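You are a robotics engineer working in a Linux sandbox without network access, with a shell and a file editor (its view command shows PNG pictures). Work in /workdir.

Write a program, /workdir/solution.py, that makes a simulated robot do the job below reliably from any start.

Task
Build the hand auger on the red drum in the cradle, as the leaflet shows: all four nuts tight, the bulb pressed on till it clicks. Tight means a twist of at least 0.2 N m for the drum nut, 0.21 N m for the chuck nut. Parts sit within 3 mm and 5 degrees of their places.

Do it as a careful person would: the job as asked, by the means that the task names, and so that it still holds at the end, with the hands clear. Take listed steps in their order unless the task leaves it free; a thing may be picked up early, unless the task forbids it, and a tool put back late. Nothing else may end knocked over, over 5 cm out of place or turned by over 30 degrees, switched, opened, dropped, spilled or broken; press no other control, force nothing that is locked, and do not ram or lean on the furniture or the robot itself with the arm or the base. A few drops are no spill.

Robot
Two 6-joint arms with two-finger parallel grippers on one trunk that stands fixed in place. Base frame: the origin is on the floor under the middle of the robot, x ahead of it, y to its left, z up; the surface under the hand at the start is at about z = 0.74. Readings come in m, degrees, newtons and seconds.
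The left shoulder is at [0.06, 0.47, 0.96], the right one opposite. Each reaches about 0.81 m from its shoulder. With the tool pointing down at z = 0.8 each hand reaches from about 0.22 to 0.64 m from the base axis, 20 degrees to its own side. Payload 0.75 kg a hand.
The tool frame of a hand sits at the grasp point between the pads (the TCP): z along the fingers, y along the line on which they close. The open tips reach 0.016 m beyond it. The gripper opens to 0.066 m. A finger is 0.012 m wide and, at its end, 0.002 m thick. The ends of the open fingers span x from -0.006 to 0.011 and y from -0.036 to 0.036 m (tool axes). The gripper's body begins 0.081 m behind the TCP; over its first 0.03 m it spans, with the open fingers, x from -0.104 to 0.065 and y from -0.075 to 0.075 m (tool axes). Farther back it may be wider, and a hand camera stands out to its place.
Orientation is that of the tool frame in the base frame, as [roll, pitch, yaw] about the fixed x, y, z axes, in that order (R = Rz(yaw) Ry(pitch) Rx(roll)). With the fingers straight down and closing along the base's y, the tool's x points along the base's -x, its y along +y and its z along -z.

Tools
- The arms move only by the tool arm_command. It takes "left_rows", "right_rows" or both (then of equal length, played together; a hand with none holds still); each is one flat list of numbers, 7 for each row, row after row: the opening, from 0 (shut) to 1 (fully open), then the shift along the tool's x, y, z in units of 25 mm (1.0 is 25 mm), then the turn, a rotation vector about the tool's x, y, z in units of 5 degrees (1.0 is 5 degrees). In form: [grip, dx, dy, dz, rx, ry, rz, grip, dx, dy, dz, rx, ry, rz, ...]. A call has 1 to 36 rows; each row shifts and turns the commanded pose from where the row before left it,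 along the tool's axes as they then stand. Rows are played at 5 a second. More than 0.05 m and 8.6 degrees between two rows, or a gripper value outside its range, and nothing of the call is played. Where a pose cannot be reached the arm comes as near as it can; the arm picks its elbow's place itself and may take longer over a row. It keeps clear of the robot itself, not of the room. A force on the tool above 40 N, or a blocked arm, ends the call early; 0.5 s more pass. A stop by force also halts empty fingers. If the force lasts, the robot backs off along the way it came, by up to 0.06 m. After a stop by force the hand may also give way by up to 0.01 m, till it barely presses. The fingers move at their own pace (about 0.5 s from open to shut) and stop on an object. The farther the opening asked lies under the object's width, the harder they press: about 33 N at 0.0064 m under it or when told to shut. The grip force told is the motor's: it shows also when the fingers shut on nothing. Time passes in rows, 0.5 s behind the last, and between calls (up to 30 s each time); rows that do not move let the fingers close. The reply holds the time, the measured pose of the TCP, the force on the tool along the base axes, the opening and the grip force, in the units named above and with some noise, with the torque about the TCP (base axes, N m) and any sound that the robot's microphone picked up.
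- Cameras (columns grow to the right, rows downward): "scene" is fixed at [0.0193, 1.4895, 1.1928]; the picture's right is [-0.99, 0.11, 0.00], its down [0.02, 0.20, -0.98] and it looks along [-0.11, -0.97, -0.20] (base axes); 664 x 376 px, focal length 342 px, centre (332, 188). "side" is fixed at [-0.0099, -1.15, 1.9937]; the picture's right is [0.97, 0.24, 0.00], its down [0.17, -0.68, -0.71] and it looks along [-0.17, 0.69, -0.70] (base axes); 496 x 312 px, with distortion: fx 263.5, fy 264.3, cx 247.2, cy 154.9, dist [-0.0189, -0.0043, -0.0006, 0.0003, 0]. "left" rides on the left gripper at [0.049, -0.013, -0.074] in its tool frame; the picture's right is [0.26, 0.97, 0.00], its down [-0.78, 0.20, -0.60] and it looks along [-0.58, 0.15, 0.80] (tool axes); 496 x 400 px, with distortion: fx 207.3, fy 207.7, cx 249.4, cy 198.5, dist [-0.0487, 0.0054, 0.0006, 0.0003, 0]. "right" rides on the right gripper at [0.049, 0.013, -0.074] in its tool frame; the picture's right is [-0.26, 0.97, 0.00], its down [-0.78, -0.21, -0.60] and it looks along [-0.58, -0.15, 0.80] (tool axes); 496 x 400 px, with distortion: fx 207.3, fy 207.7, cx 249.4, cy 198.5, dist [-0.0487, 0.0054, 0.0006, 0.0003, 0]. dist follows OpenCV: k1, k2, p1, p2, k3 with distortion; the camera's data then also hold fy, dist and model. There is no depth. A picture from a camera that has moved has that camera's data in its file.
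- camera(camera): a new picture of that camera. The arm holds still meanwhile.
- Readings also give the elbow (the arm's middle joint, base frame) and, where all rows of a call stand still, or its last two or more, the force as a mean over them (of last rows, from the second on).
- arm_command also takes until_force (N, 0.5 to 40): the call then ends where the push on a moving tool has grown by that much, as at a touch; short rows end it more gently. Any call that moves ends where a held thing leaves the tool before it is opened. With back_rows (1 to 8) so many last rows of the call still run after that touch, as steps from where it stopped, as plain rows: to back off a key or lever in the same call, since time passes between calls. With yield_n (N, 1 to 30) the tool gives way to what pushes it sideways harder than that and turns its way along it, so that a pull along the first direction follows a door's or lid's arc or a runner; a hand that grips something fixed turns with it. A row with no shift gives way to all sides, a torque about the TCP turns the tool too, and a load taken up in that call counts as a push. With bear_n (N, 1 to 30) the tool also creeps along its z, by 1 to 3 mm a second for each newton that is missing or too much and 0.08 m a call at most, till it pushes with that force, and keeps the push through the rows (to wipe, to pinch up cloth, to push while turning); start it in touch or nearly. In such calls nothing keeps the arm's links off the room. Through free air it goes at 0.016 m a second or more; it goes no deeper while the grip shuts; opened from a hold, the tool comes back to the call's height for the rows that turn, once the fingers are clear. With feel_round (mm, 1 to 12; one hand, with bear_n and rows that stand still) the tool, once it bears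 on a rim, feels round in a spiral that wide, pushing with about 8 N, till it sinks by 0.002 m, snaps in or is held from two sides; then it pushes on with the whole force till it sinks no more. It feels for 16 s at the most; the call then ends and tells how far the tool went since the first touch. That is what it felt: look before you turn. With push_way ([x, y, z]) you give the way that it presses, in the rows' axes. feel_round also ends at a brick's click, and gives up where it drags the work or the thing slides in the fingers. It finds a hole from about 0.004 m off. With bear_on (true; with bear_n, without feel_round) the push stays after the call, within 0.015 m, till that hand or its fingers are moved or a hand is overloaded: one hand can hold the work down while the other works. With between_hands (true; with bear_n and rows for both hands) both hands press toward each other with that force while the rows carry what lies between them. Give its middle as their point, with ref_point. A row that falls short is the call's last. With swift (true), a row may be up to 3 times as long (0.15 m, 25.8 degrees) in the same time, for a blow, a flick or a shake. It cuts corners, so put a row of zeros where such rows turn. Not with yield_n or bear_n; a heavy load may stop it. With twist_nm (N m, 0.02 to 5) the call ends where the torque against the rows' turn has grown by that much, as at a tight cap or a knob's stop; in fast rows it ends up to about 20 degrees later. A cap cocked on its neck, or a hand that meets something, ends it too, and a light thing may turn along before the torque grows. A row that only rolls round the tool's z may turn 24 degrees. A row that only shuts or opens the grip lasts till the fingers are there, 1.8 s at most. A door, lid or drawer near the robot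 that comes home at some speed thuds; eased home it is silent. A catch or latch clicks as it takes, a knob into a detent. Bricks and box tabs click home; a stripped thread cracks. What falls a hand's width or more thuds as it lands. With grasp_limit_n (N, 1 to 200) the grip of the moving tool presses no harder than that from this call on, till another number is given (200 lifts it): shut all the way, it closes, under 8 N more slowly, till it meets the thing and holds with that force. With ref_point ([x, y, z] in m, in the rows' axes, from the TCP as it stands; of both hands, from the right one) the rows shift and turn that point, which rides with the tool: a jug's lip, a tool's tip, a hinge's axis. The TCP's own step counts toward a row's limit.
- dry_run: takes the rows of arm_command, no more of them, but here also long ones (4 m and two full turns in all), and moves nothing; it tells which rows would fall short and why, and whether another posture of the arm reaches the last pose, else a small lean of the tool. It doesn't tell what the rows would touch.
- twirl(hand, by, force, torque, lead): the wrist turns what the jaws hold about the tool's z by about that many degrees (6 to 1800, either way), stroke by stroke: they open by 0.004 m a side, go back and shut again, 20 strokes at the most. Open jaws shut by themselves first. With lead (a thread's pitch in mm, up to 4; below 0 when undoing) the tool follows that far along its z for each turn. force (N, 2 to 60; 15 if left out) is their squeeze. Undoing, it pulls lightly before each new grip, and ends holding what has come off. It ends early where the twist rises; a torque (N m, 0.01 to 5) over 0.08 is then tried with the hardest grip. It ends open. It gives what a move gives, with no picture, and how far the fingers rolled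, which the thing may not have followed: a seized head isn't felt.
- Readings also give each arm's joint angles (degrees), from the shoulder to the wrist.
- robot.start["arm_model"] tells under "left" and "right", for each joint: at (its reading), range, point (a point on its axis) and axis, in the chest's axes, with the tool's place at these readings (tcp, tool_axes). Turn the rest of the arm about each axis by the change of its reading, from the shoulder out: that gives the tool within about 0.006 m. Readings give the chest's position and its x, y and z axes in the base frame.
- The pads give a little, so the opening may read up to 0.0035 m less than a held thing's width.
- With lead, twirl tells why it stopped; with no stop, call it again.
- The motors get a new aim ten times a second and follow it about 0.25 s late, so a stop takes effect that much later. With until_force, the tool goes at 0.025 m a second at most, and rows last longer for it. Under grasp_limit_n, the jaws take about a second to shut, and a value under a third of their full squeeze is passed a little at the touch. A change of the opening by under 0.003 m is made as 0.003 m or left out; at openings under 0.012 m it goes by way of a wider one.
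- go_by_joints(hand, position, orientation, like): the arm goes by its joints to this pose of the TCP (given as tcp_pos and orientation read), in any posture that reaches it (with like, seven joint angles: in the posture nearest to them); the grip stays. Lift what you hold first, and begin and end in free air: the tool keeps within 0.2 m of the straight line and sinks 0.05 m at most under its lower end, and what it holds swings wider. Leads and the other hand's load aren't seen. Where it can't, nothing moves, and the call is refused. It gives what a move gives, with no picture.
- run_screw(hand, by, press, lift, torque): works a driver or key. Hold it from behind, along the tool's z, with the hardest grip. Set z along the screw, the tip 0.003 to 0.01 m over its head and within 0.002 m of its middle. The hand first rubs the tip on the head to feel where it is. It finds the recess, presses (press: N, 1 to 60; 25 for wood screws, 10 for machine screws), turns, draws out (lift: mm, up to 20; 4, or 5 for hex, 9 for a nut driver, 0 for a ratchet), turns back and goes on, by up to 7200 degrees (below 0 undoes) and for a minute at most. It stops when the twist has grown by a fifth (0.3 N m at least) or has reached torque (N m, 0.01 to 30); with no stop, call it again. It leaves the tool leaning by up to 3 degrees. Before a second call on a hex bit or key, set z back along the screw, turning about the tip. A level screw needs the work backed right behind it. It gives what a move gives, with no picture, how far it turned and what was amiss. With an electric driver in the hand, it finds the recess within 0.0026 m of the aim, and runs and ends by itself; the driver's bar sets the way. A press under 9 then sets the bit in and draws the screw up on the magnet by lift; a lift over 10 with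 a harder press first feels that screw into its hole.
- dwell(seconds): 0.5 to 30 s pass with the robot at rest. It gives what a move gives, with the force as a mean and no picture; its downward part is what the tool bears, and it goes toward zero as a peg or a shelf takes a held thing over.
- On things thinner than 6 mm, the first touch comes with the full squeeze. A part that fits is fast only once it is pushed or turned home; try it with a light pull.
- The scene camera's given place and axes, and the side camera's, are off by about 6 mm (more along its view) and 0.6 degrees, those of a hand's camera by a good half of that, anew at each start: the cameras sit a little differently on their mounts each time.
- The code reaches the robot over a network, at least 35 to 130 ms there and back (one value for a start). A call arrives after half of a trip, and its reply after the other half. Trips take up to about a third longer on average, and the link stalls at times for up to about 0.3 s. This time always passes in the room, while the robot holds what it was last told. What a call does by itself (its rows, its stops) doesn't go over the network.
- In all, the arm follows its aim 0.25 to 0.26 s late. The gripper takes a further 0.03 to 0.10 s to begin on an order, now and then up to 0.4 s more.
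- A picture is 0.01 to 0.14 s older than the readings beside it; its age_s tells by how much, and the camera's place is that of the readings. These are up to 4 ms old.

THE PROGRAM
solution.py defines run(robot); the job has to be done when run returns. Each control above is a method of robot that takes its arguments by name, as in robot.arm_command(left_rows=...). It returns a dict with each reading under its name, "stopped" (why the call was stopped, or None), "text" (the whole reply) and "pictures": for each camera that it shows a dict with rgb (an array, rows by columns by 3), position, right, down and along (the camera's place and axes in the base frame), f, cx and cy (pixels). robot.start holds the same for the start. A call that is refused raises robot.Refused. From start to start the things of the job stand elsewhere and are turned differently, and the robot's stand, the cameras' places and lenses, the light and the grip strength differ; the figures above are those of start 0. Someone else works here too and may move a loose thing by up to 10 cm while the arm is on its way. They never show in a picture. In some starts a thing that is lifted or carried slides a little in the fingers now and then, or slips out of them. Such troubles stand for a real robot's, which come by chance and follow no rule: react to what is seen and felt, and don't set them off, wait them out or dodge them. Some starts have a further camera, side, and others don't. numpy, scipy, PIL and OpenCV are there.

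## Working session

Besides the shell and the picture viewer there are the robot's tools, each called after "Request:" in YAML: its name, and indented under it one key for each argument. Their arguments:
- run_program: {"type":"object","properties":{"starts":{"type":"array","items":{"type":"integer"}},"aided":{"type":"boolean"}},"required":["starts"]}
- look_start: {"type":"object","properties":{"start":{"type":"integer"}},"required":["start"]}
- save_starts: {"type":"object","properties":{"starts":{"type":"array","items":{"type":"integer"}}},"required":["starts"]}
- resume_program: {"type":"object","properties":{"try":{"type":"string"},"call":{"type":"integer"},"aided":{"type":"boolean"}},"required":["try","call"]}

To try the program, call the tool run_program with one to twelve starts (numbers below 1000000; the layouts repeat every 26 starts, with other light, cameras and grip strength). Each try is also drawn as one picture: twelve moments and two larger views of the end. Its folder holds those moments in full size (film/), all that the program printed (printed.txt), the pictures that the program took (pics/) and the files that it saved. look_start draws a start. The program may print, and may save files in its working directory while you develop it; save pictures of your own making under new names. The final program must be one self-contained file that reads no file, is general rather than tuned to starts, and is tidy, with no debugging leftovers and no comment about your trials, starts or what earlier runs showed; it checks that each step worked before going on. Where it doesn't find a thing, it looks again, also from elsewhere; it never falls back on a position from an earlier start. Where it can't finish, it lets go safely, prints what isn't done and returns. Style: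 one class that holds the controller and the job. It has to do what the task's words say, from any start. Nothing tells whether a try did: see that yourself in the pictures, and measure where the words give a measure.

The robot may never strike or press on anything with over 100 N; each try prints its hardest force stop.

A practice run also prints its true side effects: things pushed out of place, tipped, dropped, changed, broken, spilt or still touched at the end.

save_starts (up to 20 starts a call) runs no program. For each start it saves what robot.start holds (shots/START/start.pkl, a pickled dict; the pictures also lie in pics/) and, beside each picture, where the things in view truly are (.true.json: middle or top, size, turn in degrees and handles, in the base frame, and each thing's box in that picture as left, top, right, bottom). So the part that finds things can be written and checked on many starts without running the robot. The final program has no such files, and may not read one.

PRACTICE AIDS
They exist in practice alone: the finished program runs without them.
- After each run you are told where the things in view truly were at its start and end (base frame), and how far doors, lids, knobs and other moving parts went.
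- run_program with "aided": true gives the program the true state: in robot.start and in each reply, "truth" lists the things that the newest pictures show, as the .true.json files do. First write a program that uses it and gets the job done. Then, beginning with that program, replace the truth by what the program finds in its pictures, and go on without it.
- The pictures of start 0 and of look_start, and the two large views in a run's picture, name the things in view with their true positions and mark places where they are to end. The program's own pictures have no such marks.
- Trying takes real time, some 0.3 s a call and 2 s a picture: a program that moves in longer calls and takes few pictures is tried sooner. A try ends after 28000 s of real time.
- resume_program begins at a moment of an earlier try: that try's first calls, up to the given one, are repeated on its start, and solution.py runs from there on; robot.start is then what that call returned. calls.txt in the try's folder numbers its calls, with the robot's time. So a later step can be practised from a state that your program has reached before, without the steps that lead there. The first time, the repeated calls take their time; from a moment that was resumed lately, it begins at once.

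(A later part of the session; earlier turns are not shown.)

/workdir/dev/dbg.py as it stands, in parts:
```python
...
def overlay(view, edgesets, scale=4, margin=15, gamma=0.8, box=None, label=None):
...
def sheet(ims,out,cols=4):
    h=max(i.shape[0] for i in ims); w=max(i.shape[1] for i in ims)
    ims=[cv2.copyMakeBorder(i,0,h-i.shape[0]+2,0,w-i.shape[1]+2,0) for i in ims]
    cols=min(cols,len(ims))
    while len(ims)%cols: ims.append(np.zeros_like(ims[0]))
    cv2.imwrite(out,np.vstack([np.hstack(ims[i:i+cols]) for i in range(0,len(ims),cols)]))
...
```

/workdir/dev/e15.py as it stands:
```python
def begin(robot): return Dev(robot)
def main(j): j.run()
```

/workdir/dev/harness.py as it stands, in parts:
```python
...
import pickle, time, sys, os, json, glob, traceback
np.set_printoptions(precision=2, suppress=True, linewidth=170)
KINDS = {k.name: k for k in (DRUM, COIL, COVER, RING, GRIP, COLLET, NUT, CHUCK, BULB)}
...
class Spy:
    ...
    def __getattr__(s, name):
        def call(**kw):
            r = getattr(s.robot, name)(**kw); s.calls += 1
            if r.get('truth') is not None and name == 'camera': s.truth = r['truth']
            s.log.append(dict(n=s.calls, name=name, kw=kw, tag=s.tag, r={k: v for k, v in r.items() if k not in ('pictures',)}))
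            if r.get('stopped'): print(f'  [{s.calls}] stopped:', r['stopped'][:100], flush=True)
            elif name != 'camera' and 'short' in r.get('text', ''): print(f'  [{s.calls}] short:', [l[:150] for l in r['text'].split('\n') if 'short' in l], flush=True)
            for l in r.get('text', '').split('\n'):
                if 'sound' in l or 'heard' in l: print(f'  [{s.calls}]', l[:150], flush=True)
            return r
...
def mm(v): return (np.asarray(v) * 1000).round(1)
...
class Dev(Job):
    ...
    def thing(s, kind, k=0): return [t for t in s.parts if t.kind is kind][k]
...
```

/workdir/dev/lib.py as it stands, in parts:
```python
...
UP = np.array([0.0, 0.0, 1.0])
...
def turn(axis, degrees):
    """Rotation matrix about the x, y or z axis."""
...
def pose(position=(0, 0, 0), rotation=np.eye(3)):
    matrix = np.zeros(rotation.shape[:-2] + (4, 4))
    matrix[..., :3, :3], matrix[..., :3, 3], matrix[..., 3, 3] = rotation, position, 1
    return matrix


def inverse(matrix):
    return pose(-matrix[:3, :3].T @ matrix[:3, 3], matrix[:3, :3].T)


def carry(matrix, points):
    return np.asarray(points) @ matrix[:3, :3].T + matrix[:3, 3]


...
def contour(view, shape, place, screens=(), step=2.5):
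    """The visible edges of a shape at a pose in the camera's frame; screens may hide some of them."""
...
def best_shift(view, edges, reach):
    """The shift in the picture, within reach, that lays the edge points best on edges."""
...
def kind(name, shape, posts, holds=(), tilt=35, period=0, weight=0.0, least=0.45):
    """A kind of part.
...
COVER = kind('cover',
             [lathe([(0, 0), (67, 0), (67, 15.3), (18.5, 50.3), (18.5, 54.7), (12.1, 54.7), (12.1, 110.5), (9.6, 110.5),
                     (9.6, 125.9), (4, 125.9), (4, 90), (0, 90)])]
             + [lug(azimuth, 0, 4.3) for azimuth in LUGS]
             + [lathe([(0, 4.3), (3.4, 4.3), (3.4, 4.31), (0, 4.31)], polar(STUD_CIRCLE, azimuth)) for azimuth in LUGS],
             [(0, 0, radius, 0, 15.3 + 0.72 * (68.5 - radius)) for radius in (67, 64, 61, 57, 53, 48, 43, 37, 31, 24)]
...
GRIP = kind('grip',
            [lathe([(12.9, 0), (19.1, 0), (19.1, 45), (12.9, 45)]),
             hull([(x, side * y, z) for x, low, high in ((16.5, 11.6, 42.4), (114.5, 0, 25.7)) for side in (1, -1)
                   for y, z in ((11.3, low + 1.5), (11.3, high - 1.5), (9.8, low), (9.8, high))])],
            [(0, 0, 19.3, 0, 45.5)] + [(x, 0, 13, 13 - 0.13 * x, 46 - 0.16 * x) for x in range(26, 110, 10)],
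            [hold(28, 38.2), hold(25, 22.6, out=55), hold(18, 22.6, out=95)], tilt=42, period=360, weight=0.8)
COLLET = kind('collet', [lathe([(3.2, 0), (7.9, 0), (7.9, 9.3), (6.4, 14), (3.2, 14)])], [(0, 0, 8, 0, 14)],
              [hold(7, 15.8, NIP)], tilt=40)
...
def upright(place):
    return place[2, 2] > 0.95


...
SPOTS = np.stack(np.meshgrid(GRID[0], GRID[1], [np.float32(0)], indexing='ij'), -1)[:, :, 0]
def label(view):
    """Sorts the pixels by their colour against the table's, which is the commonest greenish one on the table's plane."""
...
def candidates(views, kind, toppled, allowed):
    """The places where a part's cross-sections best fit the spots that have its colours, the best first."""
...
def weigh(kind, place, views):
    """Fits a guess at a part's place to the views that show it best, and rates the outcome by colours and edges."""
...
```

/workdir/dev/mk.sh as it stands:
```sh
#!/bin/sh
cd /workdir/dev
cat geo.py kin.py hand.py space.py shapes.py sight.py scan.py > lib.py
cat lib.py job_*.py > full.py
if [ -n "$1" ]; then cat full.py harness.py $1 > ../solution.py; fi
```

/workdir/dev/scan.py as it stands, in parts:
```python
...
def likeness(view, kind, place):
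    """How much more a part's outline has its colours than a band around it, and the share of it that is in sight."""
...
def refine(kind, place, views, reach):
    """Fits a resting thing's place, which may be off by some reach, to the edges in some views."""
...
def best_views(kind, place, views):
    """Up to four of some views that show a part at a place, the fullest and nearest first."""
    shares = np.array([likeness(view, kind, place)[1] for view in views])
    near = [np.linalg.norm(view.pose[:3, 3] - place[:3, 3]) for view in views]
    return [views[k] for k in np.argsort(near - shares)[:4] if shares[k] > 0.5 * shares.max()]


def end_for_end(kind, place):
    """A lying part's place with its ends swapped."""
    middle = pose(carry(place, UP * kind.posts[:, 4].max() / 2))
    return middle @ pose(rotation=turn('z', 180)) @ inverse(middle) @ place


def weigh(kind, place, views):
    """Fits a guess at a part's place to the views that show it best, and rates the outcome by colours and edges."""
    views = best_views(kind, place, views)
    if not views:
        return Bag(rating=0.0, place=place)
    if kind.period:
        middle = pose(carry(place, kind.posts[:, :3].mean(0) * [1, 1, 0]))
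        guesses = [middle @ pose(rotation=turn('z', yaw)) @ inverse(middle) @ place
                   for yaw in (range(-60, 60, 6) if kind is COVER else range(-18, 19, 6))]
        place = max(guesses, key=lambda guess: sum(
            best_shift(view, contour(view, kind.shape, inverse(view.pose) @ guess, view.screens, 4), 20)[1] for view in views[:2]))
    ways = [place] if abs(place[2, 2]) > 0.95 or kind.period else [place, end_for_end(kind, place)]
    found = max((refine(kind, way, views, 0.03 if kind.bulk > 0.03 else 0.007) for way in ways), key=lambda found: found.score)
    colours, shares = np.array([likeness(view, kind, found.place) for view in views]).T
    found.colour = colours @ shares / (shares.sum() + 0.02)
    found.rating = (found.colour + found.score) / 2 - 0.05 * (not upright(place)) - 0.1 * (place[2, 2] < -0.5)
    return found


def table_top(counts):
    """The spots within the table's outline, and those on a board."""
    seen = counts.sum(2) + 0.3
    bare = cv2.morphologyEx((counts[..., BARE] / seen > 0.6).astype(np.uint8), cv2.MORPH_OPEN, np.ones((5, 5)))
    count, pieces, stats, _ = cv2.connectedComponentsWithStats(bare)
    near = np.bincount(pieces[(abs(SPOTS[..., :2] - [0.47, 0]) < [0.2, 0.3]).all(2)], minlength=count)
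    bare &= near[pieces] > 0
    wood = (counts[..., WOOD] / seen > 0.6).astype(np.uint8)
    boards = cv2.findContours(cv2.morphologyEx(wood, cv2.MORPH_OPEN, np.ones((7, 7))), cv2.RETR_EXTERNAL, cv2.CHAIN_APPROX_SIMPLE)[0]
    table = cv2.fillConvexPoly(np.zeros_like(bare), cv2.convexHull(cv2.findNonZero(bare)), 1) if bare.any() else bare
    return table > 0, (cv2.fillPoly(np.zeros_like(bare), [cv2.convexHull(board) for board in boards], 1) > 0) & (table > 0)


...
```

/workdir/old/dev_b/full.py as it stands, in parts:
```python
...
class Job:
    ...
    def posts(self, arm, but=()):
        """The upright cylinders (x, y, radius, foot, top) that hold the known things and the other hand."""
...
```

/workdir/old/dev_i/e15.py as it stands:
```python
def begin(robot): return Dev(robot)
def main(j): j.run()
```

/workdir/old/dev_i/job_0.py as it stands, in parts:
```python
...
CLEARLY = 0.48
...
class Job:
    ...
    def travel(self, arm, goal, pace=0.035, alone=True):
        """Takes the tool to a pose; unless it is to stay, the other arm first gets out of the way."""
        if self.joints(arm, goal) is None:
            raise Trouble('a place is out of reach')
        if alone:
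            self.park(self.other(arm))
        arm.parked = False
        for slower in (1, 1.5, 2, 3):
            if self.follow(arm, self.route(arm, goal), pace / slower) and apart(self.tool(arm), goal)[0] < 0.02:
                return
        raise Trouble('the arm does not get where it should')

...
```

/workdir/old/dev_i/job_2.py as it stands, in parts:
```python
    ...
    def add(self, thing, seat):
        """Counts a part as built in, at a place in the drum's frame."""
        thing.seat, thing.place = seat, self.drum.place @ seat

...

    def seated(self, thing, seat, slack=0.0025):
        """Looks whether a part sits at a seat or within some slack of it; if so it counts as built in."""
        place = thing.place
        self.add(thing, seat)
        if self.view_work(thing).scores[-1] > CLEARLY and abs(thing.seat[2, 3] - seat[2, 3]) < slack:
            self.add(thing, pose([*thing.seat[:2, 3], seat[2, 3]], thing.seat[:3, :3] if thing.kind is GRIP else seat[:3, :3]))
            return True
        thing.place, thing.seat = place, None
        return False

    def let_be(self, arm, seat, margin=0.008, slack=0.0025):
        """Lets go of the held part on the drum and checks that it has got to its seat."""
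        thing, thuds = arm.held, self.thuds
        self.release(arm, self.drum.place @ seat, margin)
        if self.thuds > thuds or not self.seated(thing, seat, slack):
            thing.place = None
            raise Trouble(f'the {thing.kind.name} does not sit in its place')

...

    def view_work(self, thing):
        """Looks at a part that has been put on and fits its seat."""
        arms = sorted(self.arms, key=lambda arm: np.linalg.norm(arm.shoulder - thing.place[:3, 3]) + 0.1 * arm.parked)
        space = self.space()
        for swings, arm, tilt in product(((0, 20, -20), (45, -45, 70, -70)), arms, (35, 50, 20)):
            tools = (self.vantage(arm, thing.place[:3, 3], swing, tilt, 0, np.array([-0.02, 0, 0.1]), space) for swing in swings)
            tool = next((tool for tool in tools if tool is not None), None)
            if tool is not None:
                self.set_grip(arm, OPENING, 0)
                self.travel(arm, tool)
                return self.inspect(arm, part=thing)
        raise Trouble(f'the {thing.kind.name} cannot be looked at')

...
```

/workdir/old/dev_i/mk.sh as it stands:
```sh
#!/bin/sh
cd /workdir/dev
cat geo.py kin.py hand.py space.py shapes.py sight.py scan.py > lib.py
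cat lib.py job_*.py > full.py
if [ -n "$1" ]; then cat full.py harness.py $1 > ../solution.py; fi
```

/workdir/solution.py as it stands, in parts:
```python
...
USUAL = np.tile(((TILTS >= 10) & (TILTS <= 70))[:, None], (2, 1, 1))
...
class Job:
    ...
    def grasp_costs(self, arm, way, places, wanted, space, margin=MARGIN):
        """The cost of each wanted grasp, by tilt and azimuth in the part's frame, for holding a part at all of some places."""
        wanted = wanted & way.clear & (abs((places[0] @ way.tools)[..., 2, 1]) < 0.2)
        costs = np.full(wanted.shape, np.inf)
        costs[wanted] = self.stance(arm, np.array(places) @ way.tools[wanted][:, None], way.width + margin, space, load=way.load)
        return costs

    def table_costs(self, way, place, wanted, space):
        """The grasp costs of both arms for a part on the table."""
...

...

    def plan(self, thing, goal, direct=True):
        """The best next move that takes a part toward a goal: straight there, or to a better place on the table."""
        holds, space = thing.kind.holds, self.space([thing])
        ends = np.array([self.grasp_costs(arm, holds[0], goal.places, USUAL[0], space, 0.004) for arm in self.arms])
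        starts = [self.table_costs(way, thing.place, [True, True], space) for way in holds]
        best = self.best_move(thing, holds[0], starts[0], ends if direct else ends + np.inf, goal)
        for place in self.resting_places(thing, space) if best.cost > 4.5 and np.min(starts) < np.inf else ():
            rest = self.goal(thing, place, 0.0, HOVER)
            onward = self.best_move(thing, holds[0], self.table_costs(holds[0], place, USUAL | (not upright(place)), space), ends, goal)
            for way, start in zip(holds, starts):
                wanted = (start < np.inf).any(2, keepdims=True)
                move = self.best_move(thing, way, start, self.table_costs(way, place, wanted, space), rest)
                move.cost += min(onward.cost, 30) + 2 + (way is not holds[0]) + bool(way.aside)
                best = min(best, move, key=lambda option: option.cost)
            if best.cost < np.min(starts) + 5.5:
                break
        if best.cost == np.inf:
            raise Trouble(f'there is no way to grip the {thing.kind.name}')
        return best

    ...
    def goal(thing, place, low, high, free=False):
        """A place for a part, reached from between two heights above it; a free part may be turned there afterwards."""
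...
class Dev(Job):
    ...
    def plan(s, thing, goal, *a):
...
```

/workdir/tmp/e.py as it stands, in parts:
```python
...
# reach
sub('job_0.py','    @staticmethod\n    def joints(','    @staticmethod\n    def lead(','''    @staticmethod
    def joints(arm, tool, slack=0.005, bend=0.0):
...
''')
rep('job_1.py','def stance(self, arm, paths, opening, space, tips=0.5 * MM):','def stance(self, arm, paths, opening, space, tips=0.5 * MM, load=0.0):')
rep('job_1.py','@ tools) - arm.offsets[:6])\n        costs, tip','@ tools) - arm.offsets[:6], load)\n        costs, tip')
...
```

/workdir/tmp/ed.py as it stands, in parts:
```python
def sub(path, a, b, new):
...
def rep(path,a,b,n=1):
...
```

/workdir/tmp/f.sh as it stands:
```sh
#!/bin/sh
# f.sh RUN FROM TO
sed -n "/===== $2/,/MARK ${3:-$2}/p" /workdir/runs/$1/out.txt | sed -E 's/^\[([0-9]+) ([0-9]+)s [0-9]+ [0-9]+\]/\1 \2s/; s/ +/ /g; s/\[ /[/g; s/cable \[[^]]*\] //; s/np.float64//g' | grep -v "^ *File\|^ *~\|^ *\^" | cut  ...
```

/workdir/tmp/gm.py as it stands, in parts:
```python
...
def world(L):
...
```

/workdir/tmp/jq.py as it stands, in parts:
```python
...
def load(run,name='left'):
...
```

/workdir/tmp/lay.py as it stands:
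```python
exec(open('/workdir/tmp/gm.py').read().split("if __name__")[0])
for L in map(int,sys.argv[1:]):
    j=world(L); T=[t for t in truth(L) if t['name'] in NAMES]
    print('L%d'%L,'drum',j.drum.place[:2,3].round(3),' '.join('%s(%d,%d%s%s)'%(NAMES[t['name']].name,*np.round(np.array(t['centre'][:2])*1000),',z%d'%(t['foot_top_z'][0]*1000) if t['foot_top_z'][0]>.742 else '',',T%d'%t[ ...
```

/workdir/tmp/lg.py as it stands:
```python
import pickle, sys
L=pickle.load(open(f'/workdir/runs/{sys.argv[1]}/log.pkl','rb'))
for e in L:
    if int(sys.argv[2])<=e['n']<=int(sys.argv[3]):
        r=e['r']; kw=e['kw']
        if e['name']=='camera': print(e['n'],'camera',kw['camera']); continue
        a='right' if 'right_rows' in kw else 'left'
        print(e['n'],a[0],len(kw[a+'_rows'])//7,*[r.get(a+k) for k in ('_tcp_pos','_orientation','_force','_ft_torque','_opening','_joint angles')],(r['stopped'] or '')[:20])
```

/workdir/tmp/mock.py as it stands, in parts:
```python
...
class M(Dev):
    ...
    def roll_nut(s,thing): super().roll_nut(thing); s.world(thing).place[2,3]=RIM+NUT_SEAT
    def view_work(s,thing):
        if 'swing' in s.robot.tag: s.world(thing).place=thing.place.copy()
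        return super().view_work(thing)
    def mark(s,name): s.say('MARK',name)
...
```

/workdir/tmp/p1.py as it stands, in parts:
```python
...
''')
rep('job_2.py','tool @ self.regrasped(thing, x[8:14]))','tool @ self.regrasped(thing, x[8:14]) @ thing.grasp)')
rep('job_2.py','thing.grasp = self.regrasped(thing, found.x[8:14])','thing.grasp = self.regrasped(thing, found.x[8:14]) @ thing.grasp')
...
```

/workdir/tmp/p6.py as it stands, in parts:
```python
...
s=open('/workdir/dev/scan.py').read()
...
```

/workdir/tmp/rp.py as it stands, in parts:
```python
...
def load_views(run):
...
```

```bash
cd /workdir; cat tmp/rp.py; sed -n 150,166p tmp/mock8/out.txt | cut -c1-220; cat > tmp/c8.py <<'E'
exec(open('/workdir/tmp/rp.py').read())
V=[v for v in load_views('../tmp/mock8') if v.tag.startswith('14')][:2]
for v in V: label(v)
T=dict(V[0].things); p=T['collet']; print(p.round(3))
ims=[]
f=weigh(COLLET,p,V); print('as known',f.rating,f.colour,f.score,f.scores)
ims+=[overlay(v,[contour(v,COLLET.shape,inverse(v.pose)@f.place,v.screens)],300) for v in V]
near=np.linalg.norm(SPOTS[...,:2]-p[:2,3],axis=2)<.028
for top in (False,True):
  for c in candidates(V,COLLET,top,near)[:3]:
    f=weigh(COLLET,c,V); print(top,c[:3,2].round(2),mm(c[:3,3]),f.rating,f.colour,f.scores)
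    ims+=[overlay(v,[contour(v,COLLET.shape,inverse(v.pose)@f.place,v.screens)],300) for v in V]
sheet(ims,'/workdir/tmp/v.png',4)
E
python3 tmp/c8.py
```

```text
import sys; sys.path[:0]=['/workdir/tmp','/workdir/dev']
exec(open('/workdir/dev/full.py').read()+open('/workdir/dev/harness.py').read())
from dbg import overlay, sheet
from tt import *
def load_views(run):
    V=[]; f=open(f'/workdir/runs/{run}/views.pkl','rb')
    while True:
        try: V.append(pickle.load(f))
        except EOFError: break
    return V
def ready(w):
    v=Bag(**vars(w)); v.rgb=w.rgb.astype(np.float32); v.screens=list(zip(FINGERS,finger_places(w.mount,w.opening))); v.mount=inverse(w.tool)@w.pose; return v
class Rb:
    Refused=Exception
def replay(run,state,C=None):
    r=Rb(); r.start=pickle.load(open(f'/workdir/shots/{int(run.split("start")[1])%26}/start.pkl','rb'))
    j=(C or Dev).resume(r,f'/workdir/runs/{run}/state_{state}.pkl'); j.V={v.n:v for v in load_views(run)}; j.queue=[]
    def look(arm):
        w=j.V[j.queue.pop(0)]; assert w.arm==arm.name; v=Bag(**vars(w)); v.rgb=w.rgb.astype(np.float32); v.arm=arm; arm.q=v.q; arm.opening=v.opening
        v.pose=j.eye(arm); v.mount=inverse(j.tool(arm))@v.pose; v.screens=list(zip(FINGERS,finger_places(arm.mount,arm.opening))); j.robot.truth=w.truth; return v
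    j.look=look; return j
def arm_of(j,n): return next(a for a in j.arms if a.name==j.V[n].arm)
LAST={}
_fit=fit
def fit(layout,*a,**k):
    r=_fit(layout,*a,**k); r.items=layout(r.x); return r
def show(items,scale=480,label=None,margin=15):
    out=[]
    for v in {id(i[0]):i[0] for i in items}.values():
        out.append(overlay(v,[contour(*i) for i in items if i[0] is v],scale,margin,label=label))
    return out
def believed(w,scale=1.0):
    v=ready(w); it=[]
    for n,p in w.things:
        if not (w.held and n==w.held[0] and n!='nut'): it.append((KINDS[n].shape,inverse(v.pose)@p))
    if w.held: it.append((KINDS[w.held[0]].shape,inverse(v.mount)@w.held[1]))
    return overlay(v,[contour(v,s,p,v.screens+[o for o in it if o[1] is not p]) for s,p in it],scale,label=f'{w.n} {w.tag}')
def gauged(i):
    run=rundir(i).split('/')[-1]; d=pickle.load(open(rundir(i)+'/state_gauged.pkl','rb'))[1]; V=load_views(run)
    j=Job.__new__(Job)
    for v in V:
        a=next(a for a in d['arms'] if a.name==v.arm); v.rgb=v.rgb.astype(np.float32); v.arm=a; v.pose=j.eye(a,v.q); v.mount=inverse(j.tool(a,v.q))@v.pose
        v.screens=list(zip(FINGERS,finger_places(a.mount,v.opening)))
    return V,d
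PAL=np.array([(0,0,0),(150,200,150),(60,110,160),(0,0,255),(0,230,255),(90,40,40),(255,255,255)],np.uint8)
def lab_img(v): return cv2.rotate(PAL[v.labels],cv2.ROTATE_180)
[568 1365s 239 232] ===== 14slide_on collet
[573 1378s 241 234] find collet moved [ 7. -1. -8.] 0.6 
[573 1378s 241 234] plan collet [ 439. -256.  742.] right cost 1.84 hold 0 tilt 50 az 90 direct
[575 1382s 242 235]   confirm True [-0.8  2.  -1.5] [0.75] 
[577 1384s 242 235]   confirm True [ 0.1 -0.5  0.4] [0.69 0.37] 
[581 1389s 243 236]   grasp 9.8 0.53 open 0.0148 0.0 lean [-0.1  0.4] 
[584 1399s 245 237]   grasp 0.1 0.18 open 0.0148 0.0 lean [-0. -0.] 
[584 1399s 245 237]   bring az 65 q [ 51.  43.  48.  17.  41. -23.] turned -25
[587 1404s 246 239]   grasp 0.1 0.18 open 0.0148 0.0 lean [-0. -0.] 
[589 1404s 251 243]   inspect [ 0.3 -0.  -0.1] [-0.1 -0.   0. ] cable [-0.2  0.1] part [-0.  0. -0.] [ 0. -0. -0.] wit [ 0. -0.  0.] [0.95 0.82 0.18 0.94 1.   0.  ]
[591 1406s 252 244]   grasp 0.1 0.36 open 0.0148 0.0 lean [-0.   0.1] 
[593 1406s 253 246]   inspect [ 0.3 -0.  -0.1] [-0.1 -0.   0. ] cable [-0.1  0.1] part [ 0.1 -0.  -0.2] [-0.  0.  0.] wit [-0.1 -0.   0. ] [0.95 0.98 0.34 0.94 0.98 0.99]
[597 1413s 253 246]   lower [-0.  -0.  -0.2] -> [0. 0. 0.] foot z 167.9 F [-0.1, 0.7, 0.3]
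[601 1420s 253 246]   lower [-0.  -0.  -0.2] -> [ 0. -0.  0.] foot z 121.8 F [-0.1, 0.7, 0.3]
[607 1432s 254 247]   inspect [0.1 0.1 0. ] [-0. -0.  0.] cable [-0. -0.] [0.95 0.97 0.33] seat 124.4 None
[607 1432s 254 247] TROUBLE the collet does not sit in its place ['slide_on', 'let_be']
[607 1432s 254 247] recover  [None, None]Traceback (most recent call last):
  File "/workdir/tmp/c8.py", line 3, in <module>
    for v in V: label(v)
                ~~~~~^^^
  File "<string>", line 709, in label
  File "<string>", line 217, in depth_of
TypeError: 'NoneType' object is not iterable
```

```bash
cd /workdir; sed -i 's/^V=\[v for v in/V=[ready(v) for v in/' tmp/c8.py; python3 tmp/c8.py
```

```text
[[ 0.006  0.027  1.     0.432]
 [-0.     1.    -0.027 -0.255]
 [-1.     0.     0.006  0.75 ]
 [ 0.     0.     0.     1.   ]]
as known 0.5395059096664407 0.7151145746212194 0.46389724471166227 [np.float64(0.4548730304935476), np.float64(0.47292145892977694)]
False [0. 0. 1.] [ 440. -256.  740.] 0.5966588940484006 0.7349148835286056 [np.float64(0.4772615889336334), np.float64(0.4395442202027574)]
True [1. 0. 0.] [ 433. -256.  748.] 0.541163133166847 0.7250687863567088 [np.float64(0.43291553085321904), np.float64(0.48159942910075176)]
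True [ 0.87 -0.5   0.  ] [ 405.9 -236.5  748. ] 0.18729670742063154 0.2260692343853488 [np.float64(0.2689781854732321), np.float64(0.22807017543859648)]
```

View /workdir/tmp/v.png

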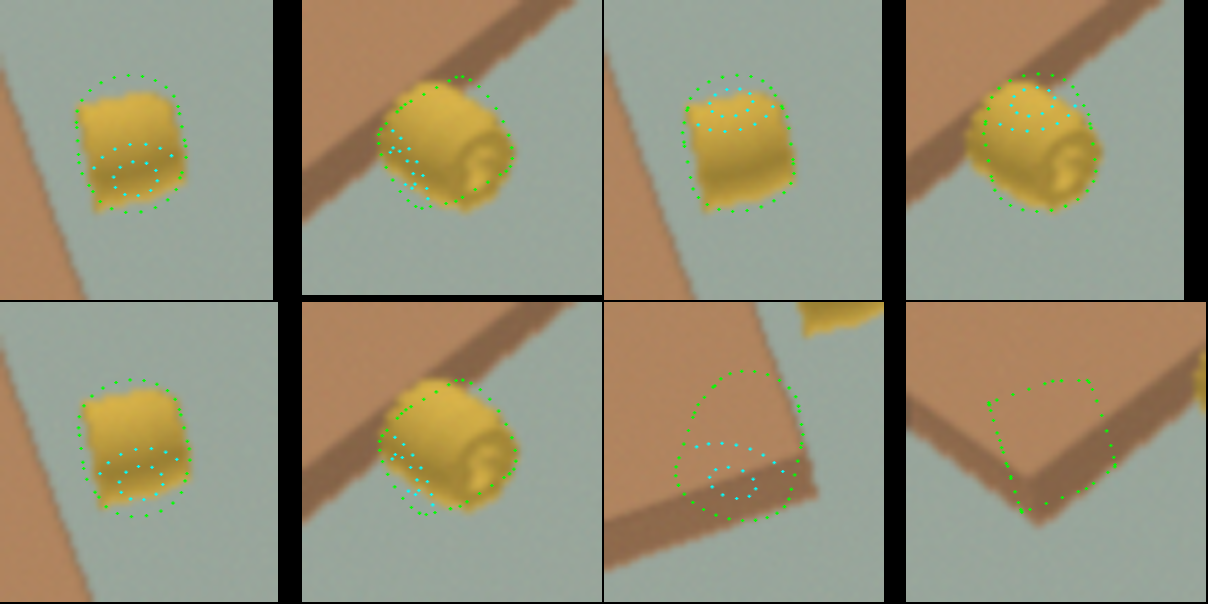

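```bash
cd /workdir/tmp; cat ed.py; cat > e_9.py <<'E'
from ed import *
sub('scan.py','def end_for_end(kind, place):','def table_top(counts):','''def weigh(kind, place, views):
    """Fits a guess at a part's place to the views that show it best, and rates the outcome by colours and edges."""
    views = best_views(kind, place, views)
    if not views:
        return Bag(rating=0.0, place=place)
    lying, large = abs(place[2, 2]) < 0.95, kind.bulk > 0.03
    yaws = range(-60, 60, 6) if kind is COVER else range(-18, 19, 6) if kind.period else range(0, 360, 18) if lying else (0,)
    middle = pose(carry(place, kind.posts[:, :3].mean(0) * [1, 1, 0] + UP * kind.posts[:, 4].max() / 2))
    guesses = [middle @ pose(rotation=turn('z', yaw)) @ inverse(middle) @ place for yaw in yaws]
    guesses.sort(key=lambda guess: len(yaws) > 1 and -sum(
        best_shift(view, contour(view, kind.shape, inverse(view.pose) @ guess, view.screens, 4 if large else 2), 20 if large else 8)[1]
        for view in views[:2]))
    found = max((refine(kind, guess, views, 0.03 if large else 0.007) for guess in guesses[:3 if lying else 1]),
                key=lambda found: found.score)
    colours, shares = np.array([likeness(view, kind, found.place) for view in views]).T
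    found.colour = colours @ shares / (shares.sum() + 0.02)
    found.rating = (found.colour + found.score) / 2 - 0.05 * (not upright(place)) - 0.1 * (place[2, 2] < -0.5)
    return found


''')
E
python3 e_9.py; cd ..; sh dev/mk.sh e15.py; time python3 tmp/c8.py
```

```text
def sub(path, a, b, new):
    path='/workdir/dev/'+path; s=open(path).read(); i=s.index(a); k=s.index(b,i+1) if b else len(s)
    open(path,'w').write(s[:i]+new+s[k:])
def rep(path,a,b,n=1):
    path='/workdir/dev/'+path; s=open(path).read(); assert a in s,(path,a); open(path,'w').write(s.replace(a,b) if n==0 else s.replace(a,b,n))
[[ 0.006  0.027  1.     0.432]
 [-0.     1.    -0.027 -0.255]
 [-1.     0.     0.006  0.75 ]
 [ 0.     0.     0.     1.   ]]
as known 0.8813112308179787 0.8738523072535449 0.9887701543824126 [np.float64(1.0), np.float64(0.9775403087648251)]
False [0. 0. 1.] [ 440. -256.  740.] 0.5966588940484006 0.7349148835286056 [np.float64(0.4772615889336334), np.float64(0.4395442202027574)]
True [1. 0. 0.] [ 433. -256.  748.] 0.8812976235592977 0.8738610413995119 [np.float64(1.0), np.float64(0.977468411438167)]
True [ 0.87 -0.5   0.  ] [ 405.9 -236.5  748. ] 0.2614581535437778 0.2807592991555091 [np.float64(0.33462941498584947), np.float64(0.3496846008782435)]
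real	0m5.019s
user	0m4.581s
sys	0m0.632s
```

```bash
cd /workdir; sh tmp/f.sh 050_start62 02 02 220 | head -40; python3 tmp/lay.py 10
```

```text
108 211s ===== 02seat_coil coil
112 250s find coil moved [-0. 0. 3.] 0.57 e[-3. 5. -0.]
112 250s plan coil [577. 148. 740.] left cost 2.41 hold 0 tilt 55 az 25 direct
114 255s confirm True [-1.4 -1. 0. ] [0.77] e[-4. 4. -0.]
116 257s confirm True [-1.3 -0.7 -0.5] [0.71 0.92] e[-5. 3. -1.]
120 261s grasp 0.8 0.87 open 0.0055 33.3 lean [0.9 -1. ] e[-5. 4. 2.]
 [121] stopped: stopped in row 4 (left hand): the held thing left the tool; the commanded pose is now the measured o
121 263s TROUBLE the coil slipped out of the fingers ['seat_coil', 'present', 'bring', 'bring', 'travel', 'follow', 'drive', 'play']
121 263s recover [None, None]
149 297s locate 12 coil 0.62 e[-2. 6. -3.] | cover 0.88 e[-0. 0. 0.] | nut 0.83 e[1. 1. -2.] | nut 0.83 e[1. 1. -1.] | nut 0.76 e[3. 3. 1.] | ring 0.68 e[2. 3. -1.] | grip 0.82 e[2. 4. 0.] | collet 0.62 e[4. 1. -1.] tilt
154 335s find coil moved False 0.56 e[-3. 5. 1.]
154 335s plan coil [577. 149. 741.] left cost 2.41 hold 0 tilt 55 az 25 direct
156 340s confirm True [-1.8 -1.4 -0.4] [0.79] e[-5. 4. 1.]
158 342s confirm True [0.3 -0.3 -1. ] [0.67 0.93] e[-5. 4. -0.]
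163 347s grasp 0.6 0.89 open 0.0055 33.1 lean [0.8 -0.9] e[-5. 4. 3.]
 [164] stopped: stopped in row 5 (left hand): the arm was blocked; the commanded pose is now the measured one
 [165] stopped: stopped in row 12 (left hand): the force on the tool passed its limit at 40 N (the readings are from
 [166] stopped: stopped in row 5 (left hand): the force on the tool passed its limit at 40 N (the readings are from 
 [167] stopped: stopped in row 9 (left hand): the arm was blocked; the commanded pose is now the measured one
167 356s TROUBLE the arm does not get where it should ['seat_coil', 'present', 'bring', 'bring', 'travel']
167 356s recover ['coil', None]
169 358s grasp 0.5 0.91 open 0.0055 32.9 lean [-1.2 -0.3] e[-8. 2. 5.] tilt4
169 358s bring az 25 q [-47. 41. 63. 58. 65. -94.] turned 0
173 365s lower [0.4 -0.5 0.9] -> [-1.2 0.1 -10.4] foot z -60.3 F [2.3, -3.8, 1.0]
181 380s find coil moved [10. 7. 1.] 0.57 e[-3. 6. 0.]
181 380s plan coil [586. 154. 740.] left cost 2.41 hold 0 tilt 56 az 25 direct
183 385s confirm True [-1.3 -1.4 -0.2] [0.64] e[-4. 4. 0.]
185 386s confirm True [-1.8 -0.7 -1. ] [0.7 0.94] e[-6. 3. -1.]
190 392s grasp 0.8 0.91 open 0.0055 33.0 lean [-0. -1.] e[-5. 4. 1.]
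 [191] stopped: stopped in row 5 (left hand): the arm was blocked; the commanded pose is now the measured one
 [192] stopped: stopped in row 25 (left hand): the force on the tool passed its limit at 40 N (the readings are from
 [193] stopped: stopped in row 5 (left hand): the force on the tool passed its limit at 40 N (the readings are from 
 [194] stopped: stopped in row 9 (left hand): the force on the tool passed its limit at 40 N (the readings are from 
194 403s TROUBLE the arm does not get where it should ['seat_coil', 'present', 'bring', 'bring', 'travel']
Stopped: the arm does not get where it should. Not done: lay the coil in; move hemmed-in parts; put the cover on; run drum nut 1 down; run drum nut 2 down; run drum nut 3 down; tighten drum nut 1; tighten drum nut 2; tig
194 403s recover ['coil', None]
 [196] stopped: stopped in row 4 (left hand): the force on the tool passed its limit at 40 N (the readings are from 
 [197] stopped: stopped in row 7 (left hand): the arm was blocked; the commanded pose is now the measured one
 [198] stopped: stopped in row 4 (left hand): the force on the tool passed its limit at 40 N (the readings are from 
 [199] stopped: stopped in row 5 (left hand): the force on the tool passed its limit at 40 N (the readings are from 
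L10 drum [ 0.476 -0.1  ] coil(579,143) cover(363,145) ring(594,-119) grip(565,-301)y-55 collet(299,-381,T90) nut(279,-113) nut(465,-340) nut(317,-42) chuck(472,-281) bulb(356,-451)
```

```bash
cd /workdir; python3 tmp/lg.py 050_start62 157 169; cat > tmp/x.py <<'E'
import pickle,numpy as np
L=pickle.load(open('/workdir/runs/050_start62/log.pkl','rb'))
for e in L:
    if e['n'] in (164,165,166,167):
        print(e['n'],e['r']['stopped']); R=np.reshape(e['kw']['left_rows'],(-1,7)); print(R[:14].round(2))
E
python3 tmp/x.py | head -40; cat tmp/gm.py | head -30
```

```text
157 l 5 [0.568, 0.1369, 0.9235] [-174.2, 53.4, -150.7] [3.8, -3.4, 3.8] [0.16, 0.11, 0.33] 0.0168 [47.6, 43.1, 0.0, 65.6, -57.9, 63.0, 98.3] 
158 camera left
159 l 2 [0.5679, 0.1378, 0.9188] [-173.9, 53.3, -150.5] [2.4, -3.8, 4.5] [0.18, 0.14, 0.23] 0.0168 [47.6, 43.2, 0.0, 66.3, -58.2, 62.3, 99.2] 
160 l 2 [0.568, 0.1383, 0.9164] [-174.3, 53.4, -150.8] [-7.6, 8.8, 1.1] [-0.14, 0.05, -0.1] 0.0168 [47.5, 43.5, 0.0, 66.3, -58.4, 62.3, 99.3] 
161 l 4 [0.568, 0.1382, 0.9164] [-174.3, 53.4, -150.7] [-8.6, 8.9, 1.7] [-0.3, 0.08, -0.29] 0.0055 [47.5, 43.5, 0.0, 66.3, -58.4, 62.4, 99.3] 
162 l 7 [0.569, 0.1374, 0.931] [-176.8, 53.2, -153.0] [10.3, -9.4, -19.1] [-0.21, -0.11, -0.31] 0.0055 [47.5, 43.2, 0.0, 63.8, -56.8, 64.5, 95.1] 
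163 camera left
164 l 27 [0.5712, 0.1323, 0.9789] [-179.8, 52.7, -155.2] [-0.7, 1.2, -3.8] [0.03, -0.02, 0.06] 0.0055 [47.7, 42.9, 0.0, 54.6, -53.1, 71.4, 85.3] stopped in row 5 (le
165 l 28 [0.5548, 0.0967, 1.0035] [171.6, 44.0, -176.2] [-0.1, 1.2, -3.8] [-0.36, -0.2, -0.19] 0.0056 [48.8, 42.6, 0.0, 46.4, -41.4, 73.2, 62.0] stopped in row 12 (l
166 l 29 [0.5515, 0.1041, 1.0021] [169.1, 42.8, -176.9] [-3.1, 2.6, -4.2] [0.11, -0.05, 0.19] 0.0055 [48.8, 42.5, 0.0, 46.5, -41.5, 75.5, 61.3] stopped in row 5 (le
167 l 36 [0.5388, 0.1077, 1.0068] [164.6, 40.8, -179.7] [-4.3, 5.1, -4.2] [0.0, -0.09, 0.14] 0.0055 [49.7, 42.3, 0.0, 45.6, -41.5, 79.9, 58.7] stopped in row 9 (le
168 l 8 [0.5718, 0.1399, 0.9594] [-174.7, 54.8, -151.5] [15.9, -19.2, -6.6] [0.04, 0.3, 0.31] 0.0055 [47.4, 40.8, 0.0, 63.4, -57.7, 65.1, 94.1] 
169 camera left
164 stopped in row 5 (left hand): the arm was blocked; the commanded pose is now the measured one
[[ 0.   -0.71 -0.14 -0.48 -0.04 -0.07  0.08]
 [ 0.   -0.87 -0.06 -0.58 -0.01 -0.07 -0.01]
 [ 0.   -0.84 -0.01 -0.6  -0.   -0.04 -0.  ]
 [ 0.   -0.81  0.04 -0.61  0.01 -0.01  0.01]
 [ 0.   -0.78  0.09 -0.62  0.02  0.02  0.02]
 [ 0.   -0.74  0.14 -0.63  0.04  0.05  0.03]
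 [ 0.    0.26 -0.06  0.17 -0.01  0.04  0.18]
 [ 0.    0.53 -0.55 -0.1   0.8   0.7   1.04]
 [ 0.    0.47 -0.6  -0.1   0.87  0.6   1.  ]
 [ 0.    0.4  -0.65 -0.09  0.92  0.5   0.96]
 [ 0.    0.33 -0.69 -0.09  0.96  0.39  0.93]
 [ 0.    0.25 -0.72 -0.08  0.99  0.28  0.89]
 [ 0.    0.16 -0.73 -0.08  1.    0.16  0.85]
 [ 0.    0.08 -0.74 -0.07  1.    0.05  0.82]]
165 stopped in row 12 (left hand): the force on the tool passed its limit at 40 N (the readings are from after the stop); the commanded pose is now the measured one
[[ 0.   -1.06  0.   -0.74  0.32 -0.35 -0.42]
 [ 0.   -0.58  0.06 -0.47 -0.01 -0.04  0.  ]
 [ 0.   -0.57  0.08 -0.47 -0.   -0.03  0.  ]
 [ 0.   -0.55  0.11 -0.48  0.   -0.01  0.  ]
 [ 0.   -0.53  0.13 -0.48  0.01 -0.    0.01]
 [ 0.   -0.52  0.15 -0.48  0.01  0.01  0.01]
 [ 0.    0.85 -0.18  0.67 -0.23  0.16  0.45]
 [ 0.    0.27 -0.28 -0.04  0.41  0.36  0.54]
 [ 0.    0.25 -0.3  -0.04  0.42  0.34  0.53]
 [ 0.    0.47 -0.62 -0.09  0.9   0.6   1.02]
 [ 0.    0.39 -0.67 -0.08  0.95  0.49  0.98]
 [ 0.    0.31 -0.71 -0.08  0.99  0.37  0.94]
 [ 0.    0.23 -0.73 -0.07  1.01  0.26  0.9 ]
 [ 0.    0.14 -0.75 -0.07  1.02  0.14  0.86]]
166 stopped in row 5 (left hand): the force on the tool passed its limit at 40 N (the readings are from after the stop); the commanded pose is now the measured one
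[[ 0.   -0.8   0.22 -0.76  0.27 -0.4  -0.34]
 [ 0.   -0.24  0.18 -0.42 -0.01 -0.01  0.  ]
 [ 0.   -0.23  0.19 -0.42 -0.01 -0.    0.  ]
 [ 0.   -0.22  0.2  -0.41 -0.   -0.    0.  ]
 [ 0.   -0.21  0.21 -0.41 -0.    0.    0.01]
 [ 0.   -0.21  0.21 -0.41 -0.    0.    0.01]
 [ 0.    0.67 -0.39  0.84 -0.18  0.23  0.32]
 [ 0.    0.29 -0.6  -0.    0.82  0.34  0.81]
 [ 0.    0.24 -0.62  0.    0.84  0.26  0.78]
exec(open('/workdir/tmp/rp.py').read())
def world(L):
    r=Rb(); r.start=pickle.load(open(f'/workdir/shots/{L}/start.pkl','rb')); j=Job(r); j.clutter=bare_space(); T=[t for t in truth(L) if t['name'] in NAMES]
    used=[]
    j.drum.place=place_of(next(t for t in T if t['name']=='auger drum'))
    for p in j.parts:
        t=next((t for t in T if NAMES[t['name']] is p.kind and not any(t is u for u in used)),None)
        if t: used.append(t); p.place=place_of(t)
    return j
if __name__=='__main__':
  for L,kind,at in ((1,NUT,(.648,.072)),(4,RING,(.604,.096))):
    j=world(L); th=min((t for t in j.parts if t.kind is kind),key=lambda t:np.hypot(*(t.place[:2,3]-at))); sp=j.space([th]); print(L,th.place[:3,3],j.drum.place[:3,3])
    for dx in (.02,.01,0,-.01,-.02,-.03):
        print('%+.0f'%(dx*1000),' '.join('%5.1f'%min(j.table_costs(w,pose([dx,dy,0])@th.place,USUAL,sp).min() for w in kind.holds) for dy in np.arange(.06,-.061,-.01)))
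```

```bash
cd /workdir/tmp; cat > e_10.py <<'E'
from ed import *
sub('job_2.py','    def seated(self, thing, seat, slack=0.0025):','    def let_be(','''    def seated(self, thing, seat, slack=0.0025):
        """Looks whether a part sits at a seat or within some slack of it; if so it counts as built in."""
        place = thing.place
        for side in (0, 40):
            self.add(thing, seat)
            if self.view_work(thing, side).scores[-1] > CLEARLY and abs(thing.seat[2, 3] - seat[2, 3]) < slack:
                self.add(thing, pose([*thing.seat[:2, 3], seat[2, 3]], thing.seat[:3, :3] if thing.kind is GRIP else seat[:3, :3]))
                return True
        thing.place, thing.seat = place, None
        return False

''')
rep('job_2.py','''    def view_work(self, thing):
        """Looks at a part that has been put on and fits its seat."""''','''    def view_work(self, thing, side=0):
        """Looks at a part that has been put on, from ahead or else from some degrees to the side, and fits its seat."""''')
rep('job_2.py','product(((0, 20, -20), (45, -45, 70, -70)), arms, (35, 50, 20))','product(((side, -side, 20, -20), (0, 45, -45, 70, -70)), arms, (35, 50, 20))')
rep('job_0.py','for slower in (1, 1.5, 2, 3):','for slower in (1, 1.5, 2, 2, 3, 3):')
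rep('harness.py',"r = getattr(s.robot, name)(**kw); s.calls += 1","assert time.time() - T0 < 4800, 'too long'\n            r = getattr(s.robot, name)(**kw); s.calls += 1")
rep('harness.py',"np.set_printoptions","T0 = time.time()\nnp.set_printoptions")
E
python3 e_10.py; sed -i 's/def view_work(s,thing):/def view_work(s,thing,*a):/; s/return super().view_work(thing)/return super().view_work(thing,*a)/' mock.py; cd ..; sh dev/mk.sh e15.py; cat dev/e15.py; (timeout 570 python3 tmp/mock.py 8 > tmp/m8.txt 2>&1 &); timeout 570 python3 tmp/mock.py 12; cat tmp/m8.txt
```

```text
def begin(robot): return Dev(robot)
def main(j): j.run()
12 steps 19 clock 1815 ["[276 793s 155 151] TROUBLE there is no way to grip the nut ['start_nut', 'present', 'fetch', 'plan', 'plan']\n", '[276 793s 155 151] recover  [None, None]\n', '[799 1809s 237 234] recover  [None, None]\n']
8 steps 19 clock 1741 ['[766 1735s 227 223] recover  [None, None]\n']
```

```bash
cd /workdir; python3 tmp/lay.py 12; sed -n 1,110p tmp/mock12/out.txt | grep -v "grasp\|inspect\|lower\|confirm\|MARK" | cut -c1-230
```

```text
L12 drum [0.476 0.1  ] coil(570,310) cover(381,344) ring(468,-25) grip(619,134)y-77 collet(462,-123) nut(346,125) nut(293,-230) nut(468,-25,T77) chuck(311,-77,z749) bulb(285,129)
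[0 0s 0 0] ===== 00prepare
[27 38s 11 11] drum  (array([476.6, 100.4, 803. ]), np.float64(0.06)) 3
[45 74s 64 62] locate 12 coil 0.93  | cover 0.93  | nut 0.89  | nut 0.88  | nut 0.82  | ring 0.83  | grip 0.93  | collet 0.97  | chuck 0.91  | bulb 0.98 
[76 144s 106 103] locate 12 coil 0.93  | cover 0.93  | nut 0.88  | nut 0.88  | nut 0.81  | ring 0.83  | grip 0.93  | collet 0.97  | chuck 0.91  | bulb 0.98 
[76 144s 106 103] ===== 01gather
[76 144s 110 107] ===== 02seat_coil coil
[81 157s 111 108] find coil moved [-0. -0. -0.] 0.93 
[81 157s 112 109] plan coil [570. 310. 740.] left cost 0.02 hold 0 tilt 25 az -15 direct
[91 172s 113 111]   bring az -40 q [-42.  23.  69.   1.  63.  -2.] turned -25
[102 187s 114 112] ===== 03gather
[102 187s 118 115] ===== 04seat_cover cover
[106 198s 124 121] find cover moved [ 0. -0. -0.] 0.93 
[106 198s 125 122] plan cover [369. 345. 740.] left cost 0.7 hold 0 tilt 30 az -163 direct
[118 225s 128 125]   bring az -40 q [-42.  20.  60.   1.  70.  -2.] turned 120
[155 282s 134 131] ===== 05start_nut nut
[159 293s 136 133] find nut moved [-0. -0.  0.] 0.89 
[159 293s 137 134] plan nut [346. 125. 740.] left cost 1.73 hold 0 tilt 25 az -5 direct
[170 318s 140 136]   bring az -90 q [-30.  53.  44. -22.  71.  66.] turned -85
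[182 338s 143 140]   plan roll left [45.02 40.    1.  ]
[211 520s 144 141] ===== 06start_nut nut
[216 531s 146 142] find nut moved [-0.  0.  0.] 0.9 
[216 531s 147 143] plan nut [ 293. -230.  740.] right cost 3.18 hold 0 tilt 50 az 145 direct
[227 558s 148 145]   bring az 45 q [ 64.  62.  38. -26.  34.  34.] turned -100
[240 581s 151 147]   plan roll left [60.02 30.   -1.  ]
[271 779s 152 149] ===== 07start_nut nut
[276 793s 154 151] find nut moved [-1. -8.  9.] 0.81 up83 
[276 793s 155 151] TROUBLE there is no way to grip the nut ['start_nut', 'present', 'fetch', 'plan', 'plan']
[276 793s 155 151] recover  [None, None]
[283 810s 157 154] find nut moved [ 0.  0. -1.] 0.86 up78 
[283 810s 159 155] plan nut [467. -32. 750.] right cost 5.73 hold 0 tilt 12 az 78 ('via', array([280. ,  40. , 752.5]), array([ 0.77, -0.64,  0.  ]))
[294 834s 161 157]   bring az -40 q [ 65.  50.  60.   0.  70. 105.] turned 0
[306 860s 163 159] find nut moved [ 0. -0. -0.] 0.84 up90 
[306 860s 163 160] plan nut [280.  40. 752.] right cost 1.51 hold 0 tilt -35 az -39 direct
[318 891s 165 161]   bring az -250 q [  38.   52.   60.   61.   63. -100.] turned 115
[330 908s 167 164]   plan roll left [-139.98  -48.      1.  ]
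[357 1078s 169 165] ===== 08fasten_nut nut
[357 1078s 169 166]   plan pinch 2.4 left 0 [ 14. -13.] lean -21
[357 1078s 170 166]   plan pinch 2.5 left 8 [ -7. -34.] lean -21
[376 1103s 171 167]   wrench [0.3 0.3 0.3 0.3 0.3 0.3] idle [-0.07 -0.07] 0.0239
[389 1119s 171 168]   wrench [0.3 0.3 0.3 0.3 0.3 0.3] idle [-0.07 -0.07] 0.0239
[402 1134s 172 169]   wrench [0.3 0.3 0.3 0.3 0.3 0.3] idle [-0.07 -0.07] 0.0239
[404 1137s 172 169] ===== 09fasten_nut nut
[404 1137s 172 169]   plan pinch 1.28 left 25 [-60. -87.] lean 0
[404 1137s 173 169]   plan pinch 0.99 left 0 [ -6. -33.] lean 0
[424 1163s 174 170]   wrench [0.3 0.3 0.3 0.3 0.3 0.3] idle [-0.08 -0.08] 0.0239
```

```bash
cd /workdir/tmp; cat > e_11.py <<'E'
from ed import *
rep('job_1.py','''    def plan(self, thing, goal, direct=True):
        """The best next move that takes a part toward a goal: straight there, or to a better place on the table."""
        holds, space = thing.kind.holds, self.space([thing])
        ends = np.array([self.grasp_costs(arm, holds[0], goal.places, USUAL[0], space, 0.004) for arm in self.arms])
        starts = [self.table_costs(way, thing.place, [True, True], space) for way in holds]
''','''    def plan(self, thing, goal, direct=True):
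        """The best next move that takes a part toward a goal: straight there, or to a better place on the table."""
        holds, space = thing.kind.holds, self.space([thing])
        ends = np.array([self.grasp_costs(arm, holds[0], goal.places, USUAL[0], space, 0.004) for arm in self.arms])
        for graze in (0, 0.002):
            starts = [self.table_costs(way, thing.place, [True, True], space + np.float32(graze)) for way in holds]
            if np.min(starts) < np.inf:
                break
''')
E
python3 e_11.py; cd ..; sh dev/mk.sh e15.py; python3 -c "import ast;ast.parse(open('solution.py').read())"; rm -rf old/dev_i; cp -r dev old/dev_i
```

```text
(no output)
```

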